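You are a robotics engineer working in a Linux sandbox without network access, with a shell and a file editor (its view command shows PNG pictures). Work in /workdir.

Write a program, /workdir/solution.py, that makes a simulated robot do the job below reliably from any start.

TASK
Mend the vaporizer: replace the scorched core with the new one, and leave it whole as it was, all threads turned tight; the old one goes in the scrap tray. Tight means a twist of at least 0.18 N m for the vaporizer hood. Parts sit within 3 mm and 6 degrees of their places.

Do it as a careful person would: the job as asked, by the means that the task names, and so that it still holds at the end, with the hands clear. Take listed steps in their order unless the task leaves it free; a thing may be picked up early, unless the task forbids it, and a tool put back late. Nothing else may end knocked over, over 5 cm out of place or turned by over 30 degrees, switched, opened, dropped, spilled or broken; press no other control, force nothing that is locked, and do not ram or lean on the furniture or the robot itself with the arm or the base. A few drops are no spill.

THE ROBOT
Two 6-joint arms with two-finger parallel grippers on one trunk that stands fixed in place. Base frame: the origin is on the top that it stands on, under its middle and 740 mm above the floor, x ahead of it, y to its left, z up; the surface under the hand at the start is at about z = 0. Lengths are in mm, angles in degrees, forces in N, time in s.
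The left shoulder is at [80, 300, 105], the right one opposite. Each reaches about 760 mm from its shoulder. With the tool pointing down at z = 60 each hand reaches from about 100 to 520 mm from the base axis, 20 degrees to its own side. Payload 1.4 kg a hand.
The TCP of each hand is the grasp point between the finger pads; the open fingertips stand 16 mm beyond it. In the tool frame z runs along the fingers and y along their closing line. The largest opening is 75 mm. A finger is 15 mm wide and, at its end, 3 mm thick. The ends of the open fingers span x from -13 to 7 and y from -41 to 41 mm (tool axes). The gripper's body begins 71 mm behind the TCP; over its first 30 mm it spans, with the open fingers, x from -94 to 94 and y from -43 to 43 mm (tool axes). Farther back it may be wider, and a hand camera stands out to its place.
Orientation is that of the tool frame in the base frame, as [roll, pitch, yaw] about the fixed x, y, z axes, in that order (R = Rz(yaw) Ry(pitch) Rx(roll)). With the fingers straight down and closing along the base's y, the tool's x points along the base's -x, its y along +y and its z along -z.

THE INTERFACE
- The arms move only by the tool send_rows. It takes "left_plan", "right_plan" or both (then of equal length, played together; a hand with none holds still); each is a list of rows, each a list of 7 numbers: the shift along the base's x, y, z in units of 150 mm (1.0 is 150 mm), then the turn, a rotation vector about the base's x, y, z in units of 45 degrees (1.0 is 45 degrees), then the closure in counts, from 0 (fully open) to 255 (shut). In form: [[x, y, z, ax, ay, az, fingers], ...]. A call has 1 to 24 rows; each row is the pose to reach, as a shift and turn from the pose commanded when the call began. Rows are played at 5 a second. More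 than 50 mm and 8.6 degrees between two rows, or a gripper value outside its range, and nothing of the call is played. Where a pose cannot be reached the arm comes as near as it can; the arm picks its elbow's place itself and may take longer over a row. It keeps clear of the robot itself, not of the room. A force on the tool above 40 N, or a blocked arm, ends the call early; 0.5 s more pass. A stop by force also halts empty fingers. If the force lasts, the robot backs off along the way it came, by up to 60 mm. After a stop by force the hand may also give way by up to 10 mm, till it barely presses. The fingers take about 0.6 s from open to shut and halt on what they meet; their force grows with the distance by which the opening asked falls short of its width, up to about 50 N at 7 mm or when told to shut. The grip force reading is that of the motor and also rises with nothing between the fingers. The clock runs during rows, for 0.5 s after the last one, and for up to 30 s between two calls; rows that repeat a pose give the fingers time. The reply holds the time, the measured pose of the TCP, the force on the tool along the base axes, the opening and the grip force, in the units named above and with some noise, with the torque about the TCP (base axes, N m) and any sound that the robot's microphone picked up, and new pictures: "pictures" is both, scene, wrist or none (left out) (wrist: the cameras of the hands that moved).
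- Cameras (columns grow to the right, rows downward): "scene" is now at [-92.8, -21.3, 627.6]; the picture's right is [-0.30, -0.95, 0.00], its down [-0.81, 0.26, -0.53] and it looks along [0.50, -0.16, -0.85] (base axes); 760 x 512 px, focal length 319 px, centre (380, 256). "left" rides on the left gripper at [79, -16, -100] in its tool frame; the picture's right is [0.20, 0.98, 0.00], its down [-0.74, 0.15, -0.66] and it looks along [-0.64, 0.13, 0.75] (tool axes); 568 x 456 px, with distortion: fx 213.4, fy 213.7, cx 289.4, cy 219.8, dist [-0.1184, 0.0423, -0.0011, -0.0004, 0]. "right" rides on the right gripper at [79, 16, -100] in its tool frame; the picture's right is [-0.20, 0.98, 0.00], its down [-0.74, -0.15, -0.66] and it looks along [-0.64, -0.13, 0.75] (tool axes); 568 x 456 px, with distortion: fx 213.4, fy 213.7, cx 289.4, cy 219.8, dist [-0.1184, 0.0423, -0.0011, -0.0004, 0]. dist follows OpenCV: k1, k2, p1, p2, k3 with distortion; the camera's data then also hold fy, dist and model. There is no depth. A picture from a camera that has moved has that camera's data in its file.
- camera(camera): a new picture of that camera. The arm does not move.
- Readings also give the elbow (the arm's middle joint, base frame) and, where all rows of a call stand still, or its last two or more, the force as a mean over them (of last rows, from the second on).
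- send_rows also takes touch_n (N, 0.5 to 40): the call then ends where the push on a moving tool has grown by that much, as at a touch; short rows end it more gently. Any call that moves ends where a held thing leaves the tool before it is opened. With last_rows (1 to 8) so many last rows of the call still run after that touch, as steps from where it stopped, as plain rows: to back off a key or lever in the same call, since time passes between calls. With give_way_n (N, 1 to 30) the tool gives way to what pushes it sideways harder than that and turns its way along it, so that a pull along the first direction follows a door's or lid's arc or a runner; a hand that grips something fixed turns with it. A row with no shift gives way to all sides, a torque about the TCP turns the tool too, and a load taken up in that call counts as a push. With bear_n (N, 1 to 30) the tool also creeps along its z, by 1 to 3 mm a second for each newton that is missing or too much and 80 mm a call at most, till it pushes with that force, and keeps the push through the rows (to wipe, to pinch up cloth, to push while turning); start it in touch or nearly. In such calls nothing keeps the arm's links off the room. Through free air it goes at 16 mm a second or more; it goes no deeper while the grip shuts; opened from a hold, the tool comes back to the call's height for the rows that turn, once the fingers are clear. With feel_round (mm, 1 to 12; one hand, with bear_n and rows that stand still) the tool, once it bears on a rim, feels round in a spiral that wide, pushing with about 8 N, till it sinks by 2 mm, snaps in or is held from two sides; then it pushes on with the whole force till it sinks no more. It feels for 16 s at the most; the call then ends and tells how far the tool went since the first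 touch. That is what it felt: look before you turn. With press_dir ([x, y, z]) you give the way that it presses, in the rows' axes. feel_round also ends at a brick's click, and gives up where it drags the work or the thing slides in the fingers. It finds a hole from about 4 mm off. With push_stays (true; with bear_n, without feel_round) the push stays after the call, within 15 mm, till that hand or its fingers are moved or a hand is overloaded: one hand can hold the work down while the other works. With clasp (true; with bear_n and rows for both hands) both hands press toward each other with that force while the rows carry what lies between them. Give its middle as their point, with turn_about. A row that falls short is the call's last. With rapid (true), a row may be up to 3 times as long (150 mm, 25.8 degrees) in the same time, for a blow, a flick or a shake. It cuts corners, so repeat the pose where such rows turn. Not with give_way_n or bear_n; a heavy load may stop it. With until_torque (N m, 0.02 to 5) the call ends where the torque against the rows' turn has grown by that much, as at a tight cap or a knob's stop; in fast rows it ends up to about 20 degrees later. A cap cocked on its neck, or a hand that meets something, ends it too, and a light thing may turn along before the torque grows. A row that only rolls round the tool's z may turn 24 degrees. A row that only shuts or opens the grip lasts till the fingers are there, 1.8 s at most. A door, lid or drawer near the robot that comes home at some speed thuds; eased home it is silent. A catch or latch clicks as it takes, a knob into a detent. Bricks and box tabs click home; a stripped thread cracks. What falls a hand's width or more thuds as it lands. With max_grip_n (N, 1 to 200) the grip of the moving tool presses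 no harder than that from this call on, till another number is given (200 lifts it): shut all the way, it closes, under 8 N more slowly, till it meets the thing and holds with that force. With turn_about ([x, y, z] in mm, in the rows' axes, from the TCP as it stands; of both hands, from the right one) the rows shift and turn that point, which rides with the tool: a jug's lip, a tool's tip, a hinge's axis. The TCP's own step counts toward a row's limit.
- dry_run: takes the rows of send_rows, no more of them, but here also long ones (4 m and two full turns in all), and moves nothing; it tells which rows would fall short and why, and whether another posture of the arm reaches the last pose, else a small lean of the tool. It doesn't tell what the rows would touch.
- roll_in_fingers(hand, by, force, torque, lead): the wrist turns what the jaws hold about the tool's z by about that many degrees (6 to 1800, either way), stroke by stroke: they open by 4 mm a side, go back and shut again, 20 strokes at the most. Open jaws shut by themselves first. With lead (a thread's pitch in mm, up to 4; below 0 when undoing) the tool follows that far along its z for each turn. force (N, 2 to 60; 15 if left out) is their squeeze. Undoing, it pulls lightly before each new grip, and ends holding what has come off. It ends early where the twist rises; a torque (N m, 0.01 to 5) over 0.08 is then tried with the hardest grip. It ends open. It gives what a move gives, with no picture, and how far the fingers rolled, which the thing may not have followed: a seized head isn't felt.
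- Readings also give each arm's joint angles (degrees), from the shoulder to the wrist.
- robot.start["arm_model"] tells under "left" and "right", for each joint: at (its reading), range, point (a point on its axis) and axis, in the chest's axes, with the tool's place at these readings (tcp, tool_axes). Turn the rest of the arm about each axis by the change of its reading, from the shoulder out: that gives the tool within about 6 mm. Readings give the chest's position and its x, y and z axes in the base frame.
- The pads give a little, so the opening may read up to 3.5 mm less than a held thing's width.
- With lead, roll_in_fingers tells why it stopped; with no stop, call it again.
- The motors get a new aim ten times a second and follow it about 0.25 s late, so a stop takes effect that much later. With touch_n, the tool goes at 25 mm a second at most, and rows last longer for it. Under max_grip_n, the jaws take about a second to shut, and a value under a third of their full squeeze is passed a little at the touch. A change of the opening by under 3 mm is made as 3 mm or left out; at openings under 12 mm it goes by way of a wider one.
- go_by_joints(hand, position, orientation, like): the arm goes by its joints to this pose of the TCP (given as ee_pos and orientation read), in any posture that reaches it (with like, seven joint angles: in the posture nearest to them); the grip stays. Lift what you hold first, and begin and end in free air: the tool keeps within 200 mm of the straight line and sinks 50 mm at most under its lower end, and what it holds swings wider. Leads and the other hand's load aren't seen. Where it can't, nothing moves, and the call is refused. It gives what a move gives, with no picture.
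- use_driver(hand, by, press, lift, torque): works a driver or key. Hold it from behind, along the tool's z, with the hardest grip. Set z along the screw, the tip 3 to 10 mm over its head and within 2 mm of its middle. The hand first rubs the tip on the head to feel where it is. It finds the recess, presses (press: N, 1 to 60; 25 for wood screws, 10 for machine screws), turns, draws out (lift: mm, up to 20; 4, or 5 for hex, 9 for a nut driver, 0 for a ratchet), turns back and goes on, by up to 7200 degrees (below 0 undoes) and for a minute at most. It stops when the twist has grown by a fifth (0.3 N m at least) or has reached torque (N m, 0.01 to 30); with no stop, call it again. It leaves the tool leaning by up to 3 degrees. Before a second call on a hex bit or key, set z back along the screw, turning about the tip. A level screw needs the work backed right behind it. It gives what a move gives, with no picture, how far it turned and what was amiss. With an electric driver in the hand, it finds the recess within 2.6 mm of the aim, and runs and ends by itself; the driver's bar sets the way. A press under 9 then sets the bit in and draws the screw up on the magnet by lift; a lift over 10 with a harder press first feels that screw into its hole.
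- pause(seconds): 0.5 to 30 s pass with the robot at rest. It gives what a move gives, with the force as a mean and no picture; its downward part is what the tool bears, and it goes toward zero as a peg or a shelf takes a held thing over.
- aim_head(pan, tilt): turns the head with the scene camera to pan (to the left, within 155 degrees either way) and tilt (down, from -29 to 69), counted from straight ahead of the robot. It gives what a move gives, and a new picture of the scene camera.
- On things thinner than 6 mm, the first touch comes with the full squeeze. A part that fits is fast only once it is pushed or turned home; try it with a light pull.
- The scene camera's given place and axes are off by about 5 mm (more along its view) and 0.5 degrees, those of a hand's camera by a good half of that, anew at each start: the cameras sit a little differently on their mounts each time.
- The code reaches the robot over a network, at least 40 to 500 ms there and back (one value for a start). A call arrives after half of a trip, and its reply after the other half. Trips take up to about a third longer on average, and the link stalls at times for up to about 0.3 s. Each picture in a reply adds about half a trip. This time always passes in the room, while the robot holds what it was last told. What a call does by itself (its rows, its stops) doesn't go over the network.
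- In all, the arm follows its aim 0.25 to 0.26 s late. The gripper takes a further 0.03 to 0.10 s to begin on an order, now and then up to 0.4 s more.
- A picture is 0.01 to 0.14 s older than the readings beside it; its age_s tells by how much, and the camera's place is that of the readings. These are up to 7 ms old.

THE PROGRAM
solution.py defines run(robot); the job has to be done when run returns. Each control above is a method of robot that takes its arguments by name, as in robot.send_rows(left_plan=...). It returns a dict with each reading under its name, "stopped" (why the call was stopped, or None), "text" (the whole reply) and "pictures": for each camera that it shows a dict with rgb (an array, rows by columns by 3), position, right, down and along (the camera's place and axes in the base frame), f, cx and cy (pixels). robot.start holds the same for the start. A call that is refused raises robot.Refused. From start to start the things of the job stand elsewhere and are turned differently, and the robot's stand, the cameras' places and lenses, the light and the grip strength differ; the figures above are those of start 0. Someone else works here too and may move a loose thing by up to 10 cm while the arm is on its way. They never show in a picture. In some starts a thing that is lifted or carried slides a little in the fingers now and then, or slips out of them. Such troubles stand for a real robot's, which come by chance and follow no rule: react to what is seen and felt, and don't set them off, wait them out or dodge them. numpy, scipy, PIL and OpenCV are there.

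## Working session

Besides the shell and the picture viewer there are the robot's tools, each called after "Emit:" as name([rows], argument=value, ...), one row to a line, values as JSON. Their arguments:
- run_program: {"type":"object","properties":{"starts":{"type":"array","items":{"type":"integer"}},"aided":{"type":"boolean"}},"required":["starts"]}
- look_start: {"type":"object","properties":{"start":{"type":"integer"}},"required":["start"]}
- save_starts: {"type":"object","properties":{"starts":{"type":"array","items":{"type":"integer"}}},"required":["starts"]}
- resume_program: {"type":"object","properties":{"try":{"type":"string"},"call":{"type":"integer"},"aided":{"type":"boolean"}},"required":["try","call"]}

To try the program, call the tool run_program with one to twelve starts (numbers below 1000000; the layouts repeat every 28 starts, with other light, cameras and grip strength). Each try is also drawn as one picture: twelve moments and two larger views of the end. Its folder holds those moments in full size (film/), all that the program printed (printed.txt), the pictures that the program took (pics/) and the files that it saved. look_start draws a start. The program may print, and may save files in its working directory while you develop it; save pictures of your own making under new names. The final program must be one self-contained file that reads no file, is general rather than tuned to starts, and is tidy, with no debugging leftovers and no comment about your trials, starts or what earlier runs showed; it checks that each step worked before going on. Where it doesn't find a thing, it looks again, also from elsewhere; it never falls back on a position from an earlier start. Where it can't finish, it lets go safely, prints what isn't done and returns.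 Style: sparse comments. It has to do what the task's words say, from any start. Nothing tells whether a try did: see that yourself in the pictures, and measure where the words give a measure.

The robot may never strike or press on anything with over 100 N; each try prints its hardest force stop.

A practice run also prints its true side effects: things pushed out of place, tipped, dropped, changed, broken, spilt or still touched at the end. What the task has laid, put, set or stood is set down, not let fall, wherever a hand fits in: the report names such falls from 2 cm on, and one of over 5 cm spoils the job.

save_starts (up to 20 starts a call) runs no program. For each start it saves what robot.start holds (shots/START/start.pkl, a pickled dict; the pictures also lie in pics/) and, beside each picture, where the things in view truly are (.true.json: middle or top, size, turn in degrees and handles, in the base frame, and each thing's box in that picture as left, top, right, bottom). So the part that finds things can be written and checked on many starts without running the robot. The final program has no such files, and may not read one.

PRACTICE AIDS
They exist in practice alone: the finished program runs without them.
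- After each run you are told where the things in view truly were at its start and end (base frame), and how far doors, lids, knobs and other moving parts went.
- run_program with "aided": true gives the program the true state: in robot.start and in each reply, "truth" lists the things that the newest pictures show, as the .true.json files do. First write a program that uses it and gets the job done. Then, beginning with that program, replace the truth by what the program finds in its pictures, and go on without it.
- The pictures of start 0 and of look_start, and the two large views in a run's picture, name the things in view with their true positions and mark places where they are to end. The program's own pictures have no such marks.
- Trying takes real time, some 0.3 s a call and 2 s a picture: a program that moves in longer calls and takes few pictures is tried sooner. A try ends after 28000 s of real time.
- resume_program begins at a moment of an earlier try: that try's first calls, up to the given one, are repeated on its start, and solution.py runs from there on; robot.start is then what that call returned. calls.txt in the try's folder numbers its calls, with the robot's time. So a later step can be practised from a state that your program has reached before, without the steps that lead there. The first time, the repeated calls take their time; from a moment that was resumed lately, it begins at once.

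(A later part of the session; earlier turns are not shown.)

Emit:
run_program(starts=[154,155,157,159,160,162,163,172,175,177,198,217], aided=true)

```text
start 154: the program ran to its end; ended at 246 s after 80 calls; force stops 0; side effects: none; picture: runs/032_start154/film.png
truly, at the start (base frame, mm): desk vaporizer middle [246.0, -144.0, 38.0], turned -121.0 degrees; new core middle [453.0, -217.0, 20.0], turned -177.0 degrees; mouthpiece middle [246.0, -145.0, 173.0], turned -121.0 degrees; vaporizer hood middle [246.0, -144.0, 110.0], turned -121.0 degrees; scrap tray inside top [328.0, -433.0, 4.0], turned -153.0 degrees; scrap tray middle [328.0, -433.0, 11.0], turned -153.0 degrees; leaflet middle [554.0, 45.0, 133.0], turned -87.0 degrees; tissue box middle [670.0, -430.0, 63.0], turned -71.0 degrees
truly, at the end (base frame, mm): desk vaporizer middle [246.0, -144.0, 38.0], turned -121.0 degrees; new core middle [453.0, -217.0, 20.0], turned -177.0 degrees; seal ring middle [294.0, -129.0, 63.0], turned -125.0 degrees; herb chamber middle [353.0, -256.0, 17.0], turned -153.0 degrees; screen cap middle [352.0, -256.0, 36.0], turned -152.0 degrees; mouthpiece middle [150.0, -3.0, 111.0], turned -37.0 degrees; vaporizer hood middle [150.0, -3.0, 48.0], turned -39.0 degrees; scorched core middle [246.0, -145.0, 85.0], turned -110.0 degrees; scrap tray inside top [328.0, -433.0, 4.0], turned -153.0 degrees; leaflet middle [554.0, 45.0, 133.0], turned -87.0 degrees; scrap tray middle [328.0, -433.0, 11.0], turned -153.0 degrees
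cpu 30 DROP core tray [ 3.  2. 62.] | _pickle.PicklingError: Can't pickle <class '<run_path>.Seq'>: import of module '<run_path>' failed

start 155: the program ran to its end; ended at 190 s after 57 calls; force stops 0; side effects: vape screen on the floor; picture: runs/032_start155/film.png
truly, at the start (base frame, mm): desk vaporizer middle [341.0, -91.0, 38.0], turned -69.0 degrees; new core middle [256.0, -299.0, 20.0], turned 89.0 degrees; mouthpiece middle [341.0, -91.0, 173.0], turned -69.0 degrees; vaporizer hood middle [341.0, -91.0, 110.0], turned -69.0 degrees; scrap tray inside top [426.0, -326.0, 4.0], turned -89.0 degrees; scrap tray middle [426.0, -326.0, 11.0], turned -89.0 degrees; leaflet middle [566.0, 297.0, 133.0], turned -91.0 degrees; tissue box middle [670.0, -330.0, 63.0], turned -71.0 degrees; vape box middle [670.0, -540.0, 11.0], turned -56.0 degrees
truly, at the end (base frame, mm): desk vaporizer middle [341.0, -91.0, 38.0], turned -69.0 degrees; new core middle [256.0, -299.0, 20.0], turned 89.0 degrees; seal ring middle [340.0, -92.0, 92.0], turned -69.0 degrees; herb chamber middle [308.0, -59.0, 77.0], turned -161.0 degrees; mouthpiece middle [168.0, -100.0, 111.0], turned -15.0 degrees; vaporizer hood middle [167.0, -100.0, 48.0], turned -17.0 degrees; scorched core middle [340.0, -92.0, 85.0], turned -69.0 degrees; scrap tray inside top [426.0, -326.0, 4.0], turned -89.0 degrees; leaflet middle [566.0, 297.0, 133.0], turned -91.0 degrees; scrap tray middle [426.0, -326.0, 11.0], turned -89.0 degrees
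cpu 25 DROP chamber aside [-24.  42.  49.] | _pickle.PicklingError: Can't pickle <class '<run_path>.Seq'>: import of module '<run_path>' failed

start 157: the program ran to its end; ended at 196 s after 56 calls; force stops 0; side effects: none; picture: runs/032_start157/film.png
truly, at the start (base frame, mm): desk vaporizer middle [349.0, -135.0, 38.0], turned -107.0 degrees; new core middle [439.0, -521.0, 20.0], turned 63.0 degrees; mouthpiece middle [349.0, -136.0, 173.0], turned -107.0 degrees; vaporizer hood middle [349.0, -135.0, 110.0], turned -107.0 degrees; scrap tray inside top [262.0, -385.0, 4.0], turned 27.0 degrees; scrap tray middle [262.0, -385.0, 11.0], turned 27.0 degrees; leaflet middle [590.0, -6.0, 133.0], turned -91.0 degrees; tissue box middle [670.0, -530.0, 63.0], turned -71.0 degrees
truly, at the end (base frame, mm): desk vaporizer middle [349.0, -135.0, 38.0], turned -107.0 degrees; seal ring middle [348.0, -136.0, 92.0], turned -107.0 degrees; herb chamber middle [349.0, -136.0, 114.0], turned -106.0 degrees; screen cap middle [349.0, -136.0, 133.0], turned -105.0 degrees; mouthpiece middle [191.0, -86.0, 111.0], turned -47.0 degrees; vaporizer hood middle [191.0, -86.0, 48.0], turned -48.0 degrees; scorched core middle [349.0, -136.0, 85.0], turned -108.0 degrees; scrap tray inside top [262.0, -385.0, 4.0], turned 27.0 degrees; leaflet middle [590.0, -6.0, 133.0], turned -91.0 degrees; scrap tray middle [262.0, -385.0, 11.0], turned 27.0 degrees
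cpu 32 DROP chamber aside [ 1.  2. 37.] | _pickle.PicklingError: Can't pickle <class '<run_path>.Seq'>: import of module '<run_path>' failed

start 159: the program ran to its end; ended at 178 s after 44 calls; force stops 0; side effects: none; picture: runs/032_start159/film.png
truly, at the start (base frame, mm): desk vaporizer middle [294.0, -165.0, 38.0], turned -123.0 degrees; new core middle [451.0, -136.0, 20.0], turned -81.0 degrees; mouthpiece middle [293.0, -165.0, 173.0], turned -123.0 degrees; vaporizer hood middle [294.0, -165.0, 110.0], turned -123.0 degrees; scrap tray inside top [372.0, -387.0, 4.0], turned 70.0 degrees; scrap tray middle [372.0, -387.0, 11.0], turned 70.0 degrees; leaflet middle [541.0, 148.0, 133.0], turned -81.0 degrees; tissue box middle [670.0, -430.0, 63.0], turned -71.0 degrees
truly, at the end (base frame, mm): desk vaporizer middle [294.0, -165.0, 38.0], turned -123.0 degrees; new core middle [451.0, -136.0, 20.0], turned -81.0 degrees; mouthpiece middle [294.0, -165.0, 182.0], turned -102.0 degrees; vaporizer hood middle [294.0, -165.0, 119.0], turned -97.0 degrees; scrap tray inside top [372.0, -387.0, 4.0], turned 70.0 degrees; leaflet middle [541.0, 148.0, 133.0], turned -81.0 degrees; scrap tray middle [372.0, -387.0, 11.0], turned 70.0 degrees
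cpu 30 DROP hood aside [-2. -6. 99.] | _pickle.PicklingError: Can't pickle <class '<run_path>.Seq'>: import of module '<run_path>' failed

start 160: the program ran to its end; ended at 179 s after 47 calls; force stops 0; side effects: none; picture: runs/032_start160/film.png
truly, at the start (base frame, mm): desk vaporizer middle [337.0, -125.0, 38.0], turned -143.0 degrees; new core middle [433.0, -318.0, 20.0], turned 87.0 degrees; mouthpiece middle [337.0, -125.0, 173.0], turned -143.0 degrees; vaporizer hood middle [337.0, -125.0, 110.0], turned -143.0 degrees; leaflet middle [591.0, 107.0, 133.0], turned -91.0 degrees; scrap tray middle [184.0, -427.0, 11.0], turned -153.0 degrees; tissue box middle [670.0, -430.0, 63.0], turned -71.0 degrees
truly, at the end (base frame, mm): desk vaporizer middle [337.0, -125.0, 38.0], turned -143.0 degrees; new core middle [433.0, -318.0, 20.0], turned 87.0 degrees; screen cap middle [336.0, -125.0, 133.0], turned -143.0 degrees; mouthpiece middle [438.0, 110.0, 15.0], turned 81.0 degrees; vaporizer hood middle [337.0, -125.0, 119.0], turned -121.0 degrees; leaflet middle [591.0, 107.0, 133.0], turned -91.0 degrees; scrap tray middle [184.0, -427.0, 11.0], turned -153.0 degrees
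cpu 29 DROP hood aside [-4. -5. 99.] | _pickle.PicklingError: Can't pickle <class '<run_path>.Seq'>: import of module '<run_path>' failed

start 162: the program ran to its end; ended at 201 s after 57 calls; force stops 0; side effects: none; picture: runs/032_start162/film.png
truly, at the start (base frame, mm): desk vaporizer middle [305.0, -193.0, 38.0], turned -89.0 degrees; new core middle [397.0, -63.0, 20.0], turned -74.0 degrees; mouthpiece middle [305.0, -193.0, 173.0], turned -89.0 degrees; vaporizer hood middle [305.0, -193.0, 110.0], turned -89.0 degrees; scrap tray inside top [373.0, -370.0, 4.0], turned -33.0 degrees; scrap tray middle [373.0, -370.0, 11.0], turned -33.0 degrees; tissue box middle [670.0, -430.0, 63.0], turned -71.0 degrees; leaflet middle [572.0, 19.0, 133.0], turned -94.0 degrees
truly, at the end (base frame, mm): desk vaporizer middle [305.0, -193.0, 38.0], turned -89.0 degrees; new core middle [397.0, -63.0, 20.0], turned -74.0 degrees; seal ring middle [304.0, -193.0, 92.0], turned -89.0 degrees; herb chamber middle [304.0, -193.0, 114.0], turned -88.0 degrees; screen cap middle [304.0, -194.0, 133.0], turned -87.0 degrees; mouthpiece middle [236.0, -30.0, 111.0], turned -34.0 degrees; vaporizer hood middle [236.0, -30.0, 48.0], turned -36.0 degrees; scorched core middle [304.0, -193.0, 85.0], turned -89.0 degrees; scrap tray inside top [373.0, -370.0, 4.0], turned -33.0 degrees; scrap tray middle [373.0, -370.0, 11.0], turned -33.0 degrees; leaflet middle [572.0, 19.0, 133.0], turned -94.0 degrees; tissue box middle [670.0, -430.0, 63.0], turned -71.0 degrees
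cpu 25 DROP chamber aside [ 2.  2. 56.] | _pickle.PicklingError: Can't pickle <class '<run_path>.Seq'>: import of module '<run_path>' failed

start 163: the program ran to its end; ended at 175 s after 48 calls; force stops 0; side effects: none; picture: runs/032_start163/film.png
truly, at the start (base frame, mm): desk vaporizer middle [207.0, -99.0, 38.0], turned -121.0 degrees; new core middle [340.0, -45.0, 20.0], turned 98.0 degrees; mouthpiece middle [207.0, -99.0, 173.0], turned -121.0 degrees; vaporizer hood middle [207.0, -99.0, 110.0], turned -121.0 degrees; scrap tray inside top [470.0, -389.0, 4.0], turned -103.0 degrees; scrap tray middle [470.0, -389.0, 11.0], turned -103.0 degrees; leaflet middle [606.0, 123.0, 133.0], turned -102.0 degrees; tissue box middle [670.0, -330.0, 63.0], turned -71.0 degrees; vape box middle [670.0, -540.0, 11.0], turned -56.0 degrees
truly, at the end (base frame, mm): desk vaporizer middle [207.0, -99.0, 38.0], turned -121.0 degrees; new core middle [340.0, -45.0, 20.0], turned 98.0 degrees; mouthpiece middle [206.0, -99.0, 182.0], turned -68.0 degrees; vaporizer hood middle [207.0, -99.0, 119.0], turned -67.0 degrees; scrap tray inside top [470.0, -389.0, 4.0], turned -103.0 degrees; leaflet middle [606.0, 123.0, 133.0], turned -102.0 degrees
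cpu 23 DROP hood aside [ 2. -8. 99.] | _pickle.PicklingError: Can't pickle <class '<run_path>.Seq'>: import of module '<run_path>' failed

start 172: the program ran to its end; ended at 282 s after 101 calls; force stops 0; side effects: none; picture: runs/032_start172/film.png
truly, at the start (base frame, mm): desk vaporizer middle [182.0, -177.0, 38.0], turned -78.0 degrees; new core middle [315.0, -31.0, 20.0], turned -176.0 degrees; mouthpiece middle [182.0, -177.0, 173.0], turned -78.0 degrees; vaporizer hood middle [182.0, -177.0, 110.0], turned -78.0 degrees; scrap tray inside top [230.0, -413.0, 4.0], turned -77.0 degrees; leaflet middle [529.0, 182.0, 133.0], turned -78.0 degrees; scrap tray middle [230.0, -413.0, 11.0], turned -77.0 degrees; tissue box middle [620.0, -380.0, 63.0], turned -71.0 degrees; vape box middle [620.0, -590.0, 11.0], turned -56.0 degrees
truly, at the end (base frame, mm): desk vaporizer middle [182.0, -177.0, 38.0], turned -78.0 degrees; new core middle [299.0, -69.0, 18.0], turned 144.0 degrees; seal ring middle [207.0, -135.0, 63.0], turned -75.0 degrees; herb chamber middle [340.0, -169.0, 17.0], turned -79.0 degrees; screen cap middle [340.0, -169.0, 36.0], turned -78.0 degrees; mouthpiece middle [155.0, -16.0, 111.0], turned -27.0 degrees; vaporizer hood middle [155.0, -16.0, 48.0], turned -20.0 degrees; leaflet middle [529.0, 182.0, 133.0], turned -78.0 degrees; scrap tray middle [230.0, -413.0, 11.0], turned -77.0 degrees
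cpu 34 DROP core seat [ 5.  3. 96.] | _pickle.PicklingError: Can't pickle <class '<run_path>.Seq'>: import of module '<run_path>' failed

start 175: the program ran to its end; ended at 198 s after 48 calls; force stops 0; side effects: none; picture: runs/032_start175/film.png
truly, at the start (base frame, mm): desk vaporizer middle [305.0, -177.0, 38.0], turned 9.0 degrees; new core middle [468.0, -396.0, 20.0], turned 54.0 degrees; mouthpiece middle [305.0, -177.0, 173.0], turned 9.0 degrees; vaporizer hood middle [305.0, -177.0, 110.0], turned 9.0 degrees; scrap tray inside top [541.0, -284.0, 4.0], turned 132.0 degrees; scrap tray middle [541.0, -284.0, 11.0], turned 132.0 degrees; leaflet middle [457.0, 68.0, 133.0], turned -49.0 degrees; tissue box middle [778.0, -184.0, 63.0], turned -26.0 degrees
truly, at the end (base frame, mm): desk vaporizer middle [305.0, -177.0, 38.0], turned 9.0 degrees; new core middle [468.0, -396.0, 20.0], turned 54.0 degrees; mouthpiece middle [312.0, -173.0, 185.0], turned 165.0 degrees; vaporizer hood middle [305.0, -177.0, 119.0], turned 166.0 degrees; scrap tray inside top [541.0, -284.0, 4.0], turned 132.0 degrees; leaflet middle [457.0, 68.0, 133.0], turned -49.0 degrees; scrap tray middle [541.0, -284.0, 11.0], turned 132.0 degrees
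cpu 23 DROP hood aside [-1. -5. 80.] | _pickle.PicklingError: Can't pickle <class '<run_path>.Seq'>: import of module '<run_path>' failed

start 177: the program ran to its end; ended at 173 s after 43 calls; force stops 0; side effects: none; picture: runs/032_start177/film.png
truly, at the start (base frame, mm): desk vaporizer middle [305.0, -175.0, 38.0], turned -148.0 degrees; new core middle [394.0, -336.0, 20.0], turned -81.0 degrees; mouthpiece middle [305.0, -175.0, 173.0], turned -148.0 degrees; vaporizer hood middle [305.0, -175.0, 110.0], turned -148.0 degrees; scrap tray inside top [341.0, -503.0, 4.0], turned 113.0 degrees; scrap tray middle [341.0, -503.0, 11.0], turned 113.0 degrees; leaflet middle [605.0, -122.0, 133.0], turned -84.0 degrees; tissue box middle [670.0, -530.0, 63.0], turned -71.0 degrees
truly, at the end (base frame, mm): desk vaporizer middle [305.0, -175.0, 38.0], turned -148.0 degrees; new core middle [394.0, -336.0, 20.0], turned -81.0 degrees; mouthpiece middle [311.0, -173.0, 185.0], turned -124.0 degrees; vaporizer hood middle [305.0, -175.0, 119.0], turned -125.0 degrees; scrap tray inside top [341.0, -503.0, 4.0], turned 113.0 degrees; leaflet middle [605.0, -122.0, 133.0], turned -84.0 degrees; scrap tray middle [341.0, -503.0, 11.0], turned 113.0 degrees
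cpu 30 DROP hood aside [-2. -4. 74.] | _pickle.PicklingError: Can't pickle <class '<run_path>.Seq'>: import of module '<run_path>' failed

start 198: the program ran to its end; ended at 258 s after 76 calls; force stops 0; side effects: none; picture: runs/032_start198/film.png
truly, at the start (base frame, mm): desk vaporizer middle [403.0, 181.0, 38.0], turned -105.0 degrees; new core middle [259.0, 128.0, 20.0], turned -161.0 degrees; mouthpiece middle [403.0, 181.0, 173.0], turned -105.0 degrees; vaporizer hood middle [403.0, 181.0, 110.0], turned -105.0 degrees; scrap tray inside top [348.0, -134.0, 4.0], turned -134.0 degrees; scrap tray middle [348.0, -134.0, 11.0], turned -134.0 degrees; leaflet middle [614.0, 415.0, 133.0], turned -86.0 degrees; vape box middle [670.0, -340.0, 11.0], turned -56.0 degrees; tissue box middle [670.0, -130.0, 63.0], turned -71.0 degrees
truly, at the end (base frame, mm): desk vaporizer middle [403.0, 182.0, 38.0], turned -105.0 degrees; new core middle [259.0, 128.0, 20.0], turned -161.0 degrees; mouthpiece middle [239.0, 341.0, 11.0], turned 65.0 degrees; vaporizer hood middle [403.0, 182.0, 119.0], turned 113.0 degrees; scrap tray inside top [348.0, -134.0, 4.0], turned -134.0 degrees; scrap tray middle [348.0, -134.0, 11.0], turned -134.0 degrees; vape box middle [670.0, -340.0, 11.0], turned -56.0 degrees; tissue box middle [670.0, -130.0, 63.0], turned -71.0 degrees; leaflet middle [614.0, 415.0, 133.0], turned -86.0 degrees
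cpu 28 hood is not on its thread | DROP hood aside [-10.  -9.  82.] | _pickle.PicklingError: Can't pickle <class '<run_path>.Seq'>: import of module '<run_path>' failed

start 217: the program ran to its end; ended at 210 s after 55 calls; force stops 0; side effects: vape screen on the floor; picture: runs/032_start217/film.png
truly, at the start (base frame, mm): desk vaporizer middle [247.0, 272.0, 38.0], turned -133.0 degrees; new core middle [177.0, 131.0, 20.0], turned -143.0 degrees; screen cap middle [248.0, 272.0, 133.0], turned -133.0 degrees; mouthpiece middle [432.0, 242.0, 11.0], turned -113.0 degrees; vaporizer hood middle [247.0, 272.0, 110.0], turned -132.0 degrees; scrap tray inside top [339.0, -127.0, 4.0], turned -56.0 degrees; scrap tray middle [339.0, -127.0, 11.0], turned -56.0 degrees; vape box middle [620.0, -240.0, 11.0], turned -56.0 degrees; leaflet middle [515.0, 480.0, 133.0], turned -106.0 degrees; tissue box middle [620.0, -30.0, 63.0], turned -71.0 degrees; flower tin middle [620.0, -590.0, 23.0], turned -125.0 degrees
truly, at the end (base frame, mm): desk vaporizer middle [246.0, 272.0, 38.0], turned -133.0 degrees; new core middle [177.0, 131.0, 20.0], turned -143.0 degrees; seal ring middle [246.0, 271.0, 92.0], turned -132.0 degrees; herb chamber middle [266.0, 306.0, 77.0], turned 142.0 degrees; screen cap middle [292.0, 796.0, 19.0], turned -56.0 degrees; mouthpiece middle [432.0, 242.0, 11.0], turned -113.0 degrees; vaporizer hood middle [349.0, 152.0, 48.0], turned -123.0 degrees; scorched core middle [246.0, 272.0, 85.0], turned -129.0 degrees; scrap tray inside top [339.0, -127.0, 4.0], turned -56.0 degrees; scrap tray middle [339.0, -127.0, 11.0], turned -56.0 degrees; vape box middle [620.0, -240.0, 11.0], turned -56.0 degrees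; leaflet middle [515.0, 480.0, 133.0], turned -106.0 degrees; tissue box middle [620.0, -30.0, 63.0], turned -71.0 degrees; flower tin middle [620.0, -590.0, 23.0], turned -125.0 degrees
cpu 27 DROP chamber aside [23. 40. 51.] | _pickle.PicklingError: Can't pickle <class '<run_path>.Seq'>: import of module '<run_path>' failed
```

```bash
cd /workdir; ls dev; wc -l dev/*.py; cat dev/mk.sh; cat dev/devhead.py dev/devtail.py dev/x14.py
```

```text
arm.py
bench.py
bundle.py
crop.py
devhead.py
devtail.py
ed.py
ev.py
evalfeat.py
evalset.py
f.sh
fake.py
job.py
kin.py
mk.sh
offl.py
old
refit.py
shapes.py
show.sh
stub.py
util.py
vis.py
x1.py
x10.py
x11.py
x12.py
x13.py
x14.py
x2.py
x3.py
x4.py
x5.py
x6.py
x7.py
x8.py
x9.py
xarm.py
xlib.py
   214 dev/arm.py
   300 dev/bench.py
    44 dev/bundle.py
    10 dev/crop.py
    43 dev/devhead.py
     9 dev/devtail.py
    11 dev/ed.py
    24 dev/ev.py
     8 dev/evalfeat.py
    38 dev/evalset.py
    16 dev/fake.py
   697 dev/job.py
   123 dev/kin.py
    17 dev/offl.py
    22 dev/refit.py
    55 dev/shapes.py
    18 dev/stub.py
    36 dev/util.py
   354 dev/vis.py
    26 dev/x1.py
    26 dev/x10.py
     3 dev/x11.py
    39 dev/x12.py
    12 dev/x13.py
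    25 dev/x14.py
    10 dev/x2.py
    45 dev/x3.py
    41 dev/x4.py
    35 dev/x5.py
    24 dev/x6.py
     6 dev/x7.py
    27 dev/x8.py
    20 dev/x9.py
    45 dev/xarm.py
     6 dev/xlib.py
  2429 total
#!/bin/bash
# dev build: mk.sh main1.py [main2.py ...]
cd /workdir/dev; cat devhead.py kin.py vis.py shapes.py arm.py bench.py job.py "$@" devtail.py | grep -v 'import \*  #DEV' > ../solution.py; python3 -m py_compile ../solution.py
def tr(a,*names):
    for t in a.reply.get("truth",[]):
        if any(n in t["name"] for n in names) and "centre" in t: print("      T",t["name"],t["centre"],t["yaw"],t["tilt"],t["foot_top_z"])
import pickle, contextlib, traceback, time, zlib
import numpy as np
np.set_printoptions(precision=2, suppress=True, linewidth=220)
LOG=[];TAG=[''];JOB=[];TRUTH={};FITS=[]
def thing(r,n):
    for t in r.get('truth',[]):
        if t['name']==n: return t
def _truth(r):
    if r.get('pictures'):
        for t in r.get('truth',[]):
            o=TRUTH.get(t['name'])
            if o and 'centre' in t and t['name'] in('desk vaporizer','scrap tray','leaflet') and np.abs(np.subtract(o['centre'],t['centre'])).max()>4: print('MOVED',t['name'],o['centre'],t['centre'],o['yaw'],t['yaw'])
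            TRUTH[t['name']]=t
def note(a):
    r=a.reply;_truth(r);j=JOB[0] if JOB else None
    LOG.append(dict(h=a.side, r=r, cmd=a.cmd, pose=a.pose, mount=a.mount, tag=TAG[0], held=j and j.held and j.held.name, things=j and {t.name:t.pose for t in j.bench.things},snap=j and snap(j)))
    extra=[l for l in r['text'].split('\n') if not l.startswith(('left_','right_','time','chest','head','left joints','right joints'))]
    print(len(LOG),TAG[0],a.pose[:3,3].round(1),'lag',gap(a.cmd,a.read)[[0,1,2,5]].round(1),'F',r[a.side+'_ft_force'],'Mz',a.twist,'w',a.width,r[a.side+'_finger_force'],*extra)
def note_scene(r):
    _truth(r);LOG.append(dict(h='scene',r=r,tag=TAG[0],snap=snap(JOB[0])));print(len(LOG),'scene')
def seen(th,at,found,pic,*more):
    t=thing(LOG[-1]['r'],{'vaporizer':'desk vaporizer'}.get(th.name,th.name)) if LOG else None;c=apply(at,UP*th.height/2)
    print('   fit',th.name,round(found,2),*more,c.round(1),'tilt',tilt_of(at).round(1),'moved',(c-th.centre).round(1) if th.pose is not None else '',*(('ERR',(c-t['centre']).round(1),'ttilt',t['tilt']) if t else ()))
    FITS.append(dict(name=th.name,call=len(LOG),at=at,found=found,truth=t,cam=pic.pose,hand=JOB[0].arm.pose,more=more,things={x.name:None if x.lost else x.pose for x in JOB[0].bench.things}))
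def snap(j):
    return zlib.compress(pickle.dumps(([{k:v for k,v in a.__dict__.items() if k not in('robot','chain','shape','reply')} for a in j.arms],j.arms.index(j.arm),j.held and j.held.name,(j.in_hand,j.hold and tuple(j.hold),j.bench.tight),{t.name:(t.pose,t.carrier and t.carrier.name,t.doubt,t.lost) for t in j.bench.things},j.bench.bare,j.bench.room.astype(np.int16))))
def restore(robot,run,call):
    start,L=pickle.load(open(f'/workdir/runs/{run}/log.pkl','rb'));l=L[call-1]
    class R: pass
    r=R();r.start=start;j=Job(r);j.robot=robot;JOB.append(j);by={t.name:t for t in j.bench.things};by[None]=None
    for x in [dict(r=start)]+L[:call]: _truth(x['r'])
    if l.get('snap'):
        arms,k,held,j.in_hand,things,j.bench.bare,room=pickle.loads(zlib.decompress(l['snap']));j.bench.room=room*1.
        if isinstance(j.in_hand,tuple): j.in_hand,j.hold,j.bench.tight=j.in_hand[0],j.in_hand[1] and Hold(*j.in_hand[1]),(j.in_hand+(False,))[2]
        for a,d in zip(j.arms,arms): a.__dict__.update(d)
        j.main=[a for a in j.arms if a.side==L[5]['h']][0] if L[5]['h']!='scene' else j.arms[k]
        j.arm,j.held=j.arms[k],by[held]
        for n,(p,c,d,*lost) in things.items(): by[n].pose,by[n].carrier,by[n].doubt,by[n].lost=p,by[c],d,bool(lost and lost[0])
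    for a in j.arms: a.robot=robot;a.reply=l['r']
    return j,l
_run = run
def run(robot):
    _truth(robot.start)
    with open('out.txt','w') as f, contextlib.redirect_stdout(f):
        try: _run(robot)
        except Exception: traceback.print_exc(file=f)
    pickle.dump((robot.start,LOG),open('log.pkl','wb'));pickle.dump(FITS,open('fits.pkl','wb'))
    L=open('out.txt').readlines()
    print('cpu',round(time.process_time()),*[l.strip().replace('MISHAP ','').replace('the ','').split('hand): ')[-1].split(';')[0].split('. Not')[0][:70]+' |' for l in L if l.startswith(('MISHAP','MOVED','RETRY','WIGGLE','DONE','Stopped','DROP'))][-9:],L[-1][-160:] if not L[-1][0].isdigit() and 'resid' not in L[-1] else '')
# dev extra: lets go of parts on the way
_send=Arm.send;DROPS={};PICK=[None]
class Seq(list):
    def __float__(self): return float(self.pop(0) if len(self)>1 else self[0])
def send(self,commands,picture=False,**o):
    j=JOB[0];b=j.bench
    if 'rng' not in DROPS:
        rng=DROPS['rng']=np.random.default_rng(int(abs(j.head.sum()*1000)))
        K=[(b.hood,'aside'),(b.chamber,'aside'),(b.old,'tray'),(b.new,'seat'),(b.chamber,'seat'),(b.hood,'seat')]
        for i in rng.choice(len(K),NDROP,replace=False):
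            p,g=K[i];DROPS[p,g]=rng.uniform(20,80)+(20 if (p,g)==K[0] else 0)
    if not j.held: PICK[0]=self.cmd.copy()
    key=j.held,TAG[0].split('>')[-1]
    if key in DROPS:
        far=[i for i,c in enumerate(commands) if norm(c[:3,3]-PICK[0][:3,3])>DROPS[key]]
        if far:
            d=DROPS.pop(key);k=far[0];c=self.closure;C=(list(commands)+[commands[-1]]*3)[:k+3]
            print('DROP',key[0].name.split()[-1],key[1],gap(PICK[0],commands[k])[:3].round())
            w=255*(1-min(self.width+6,75)/75);self.closure=Seq([c]*k+[w,w,c])
            try: _send(self,C)
            finally: self.closure=c
            if not j.gripping(): raise Slipped('injected')
            commands=(list(commands)+[commands[-1]])[min(k+3,len(commands)):]
    return _send(self,commands,picture,**o)
Arm.send=send;NDROP=2
```

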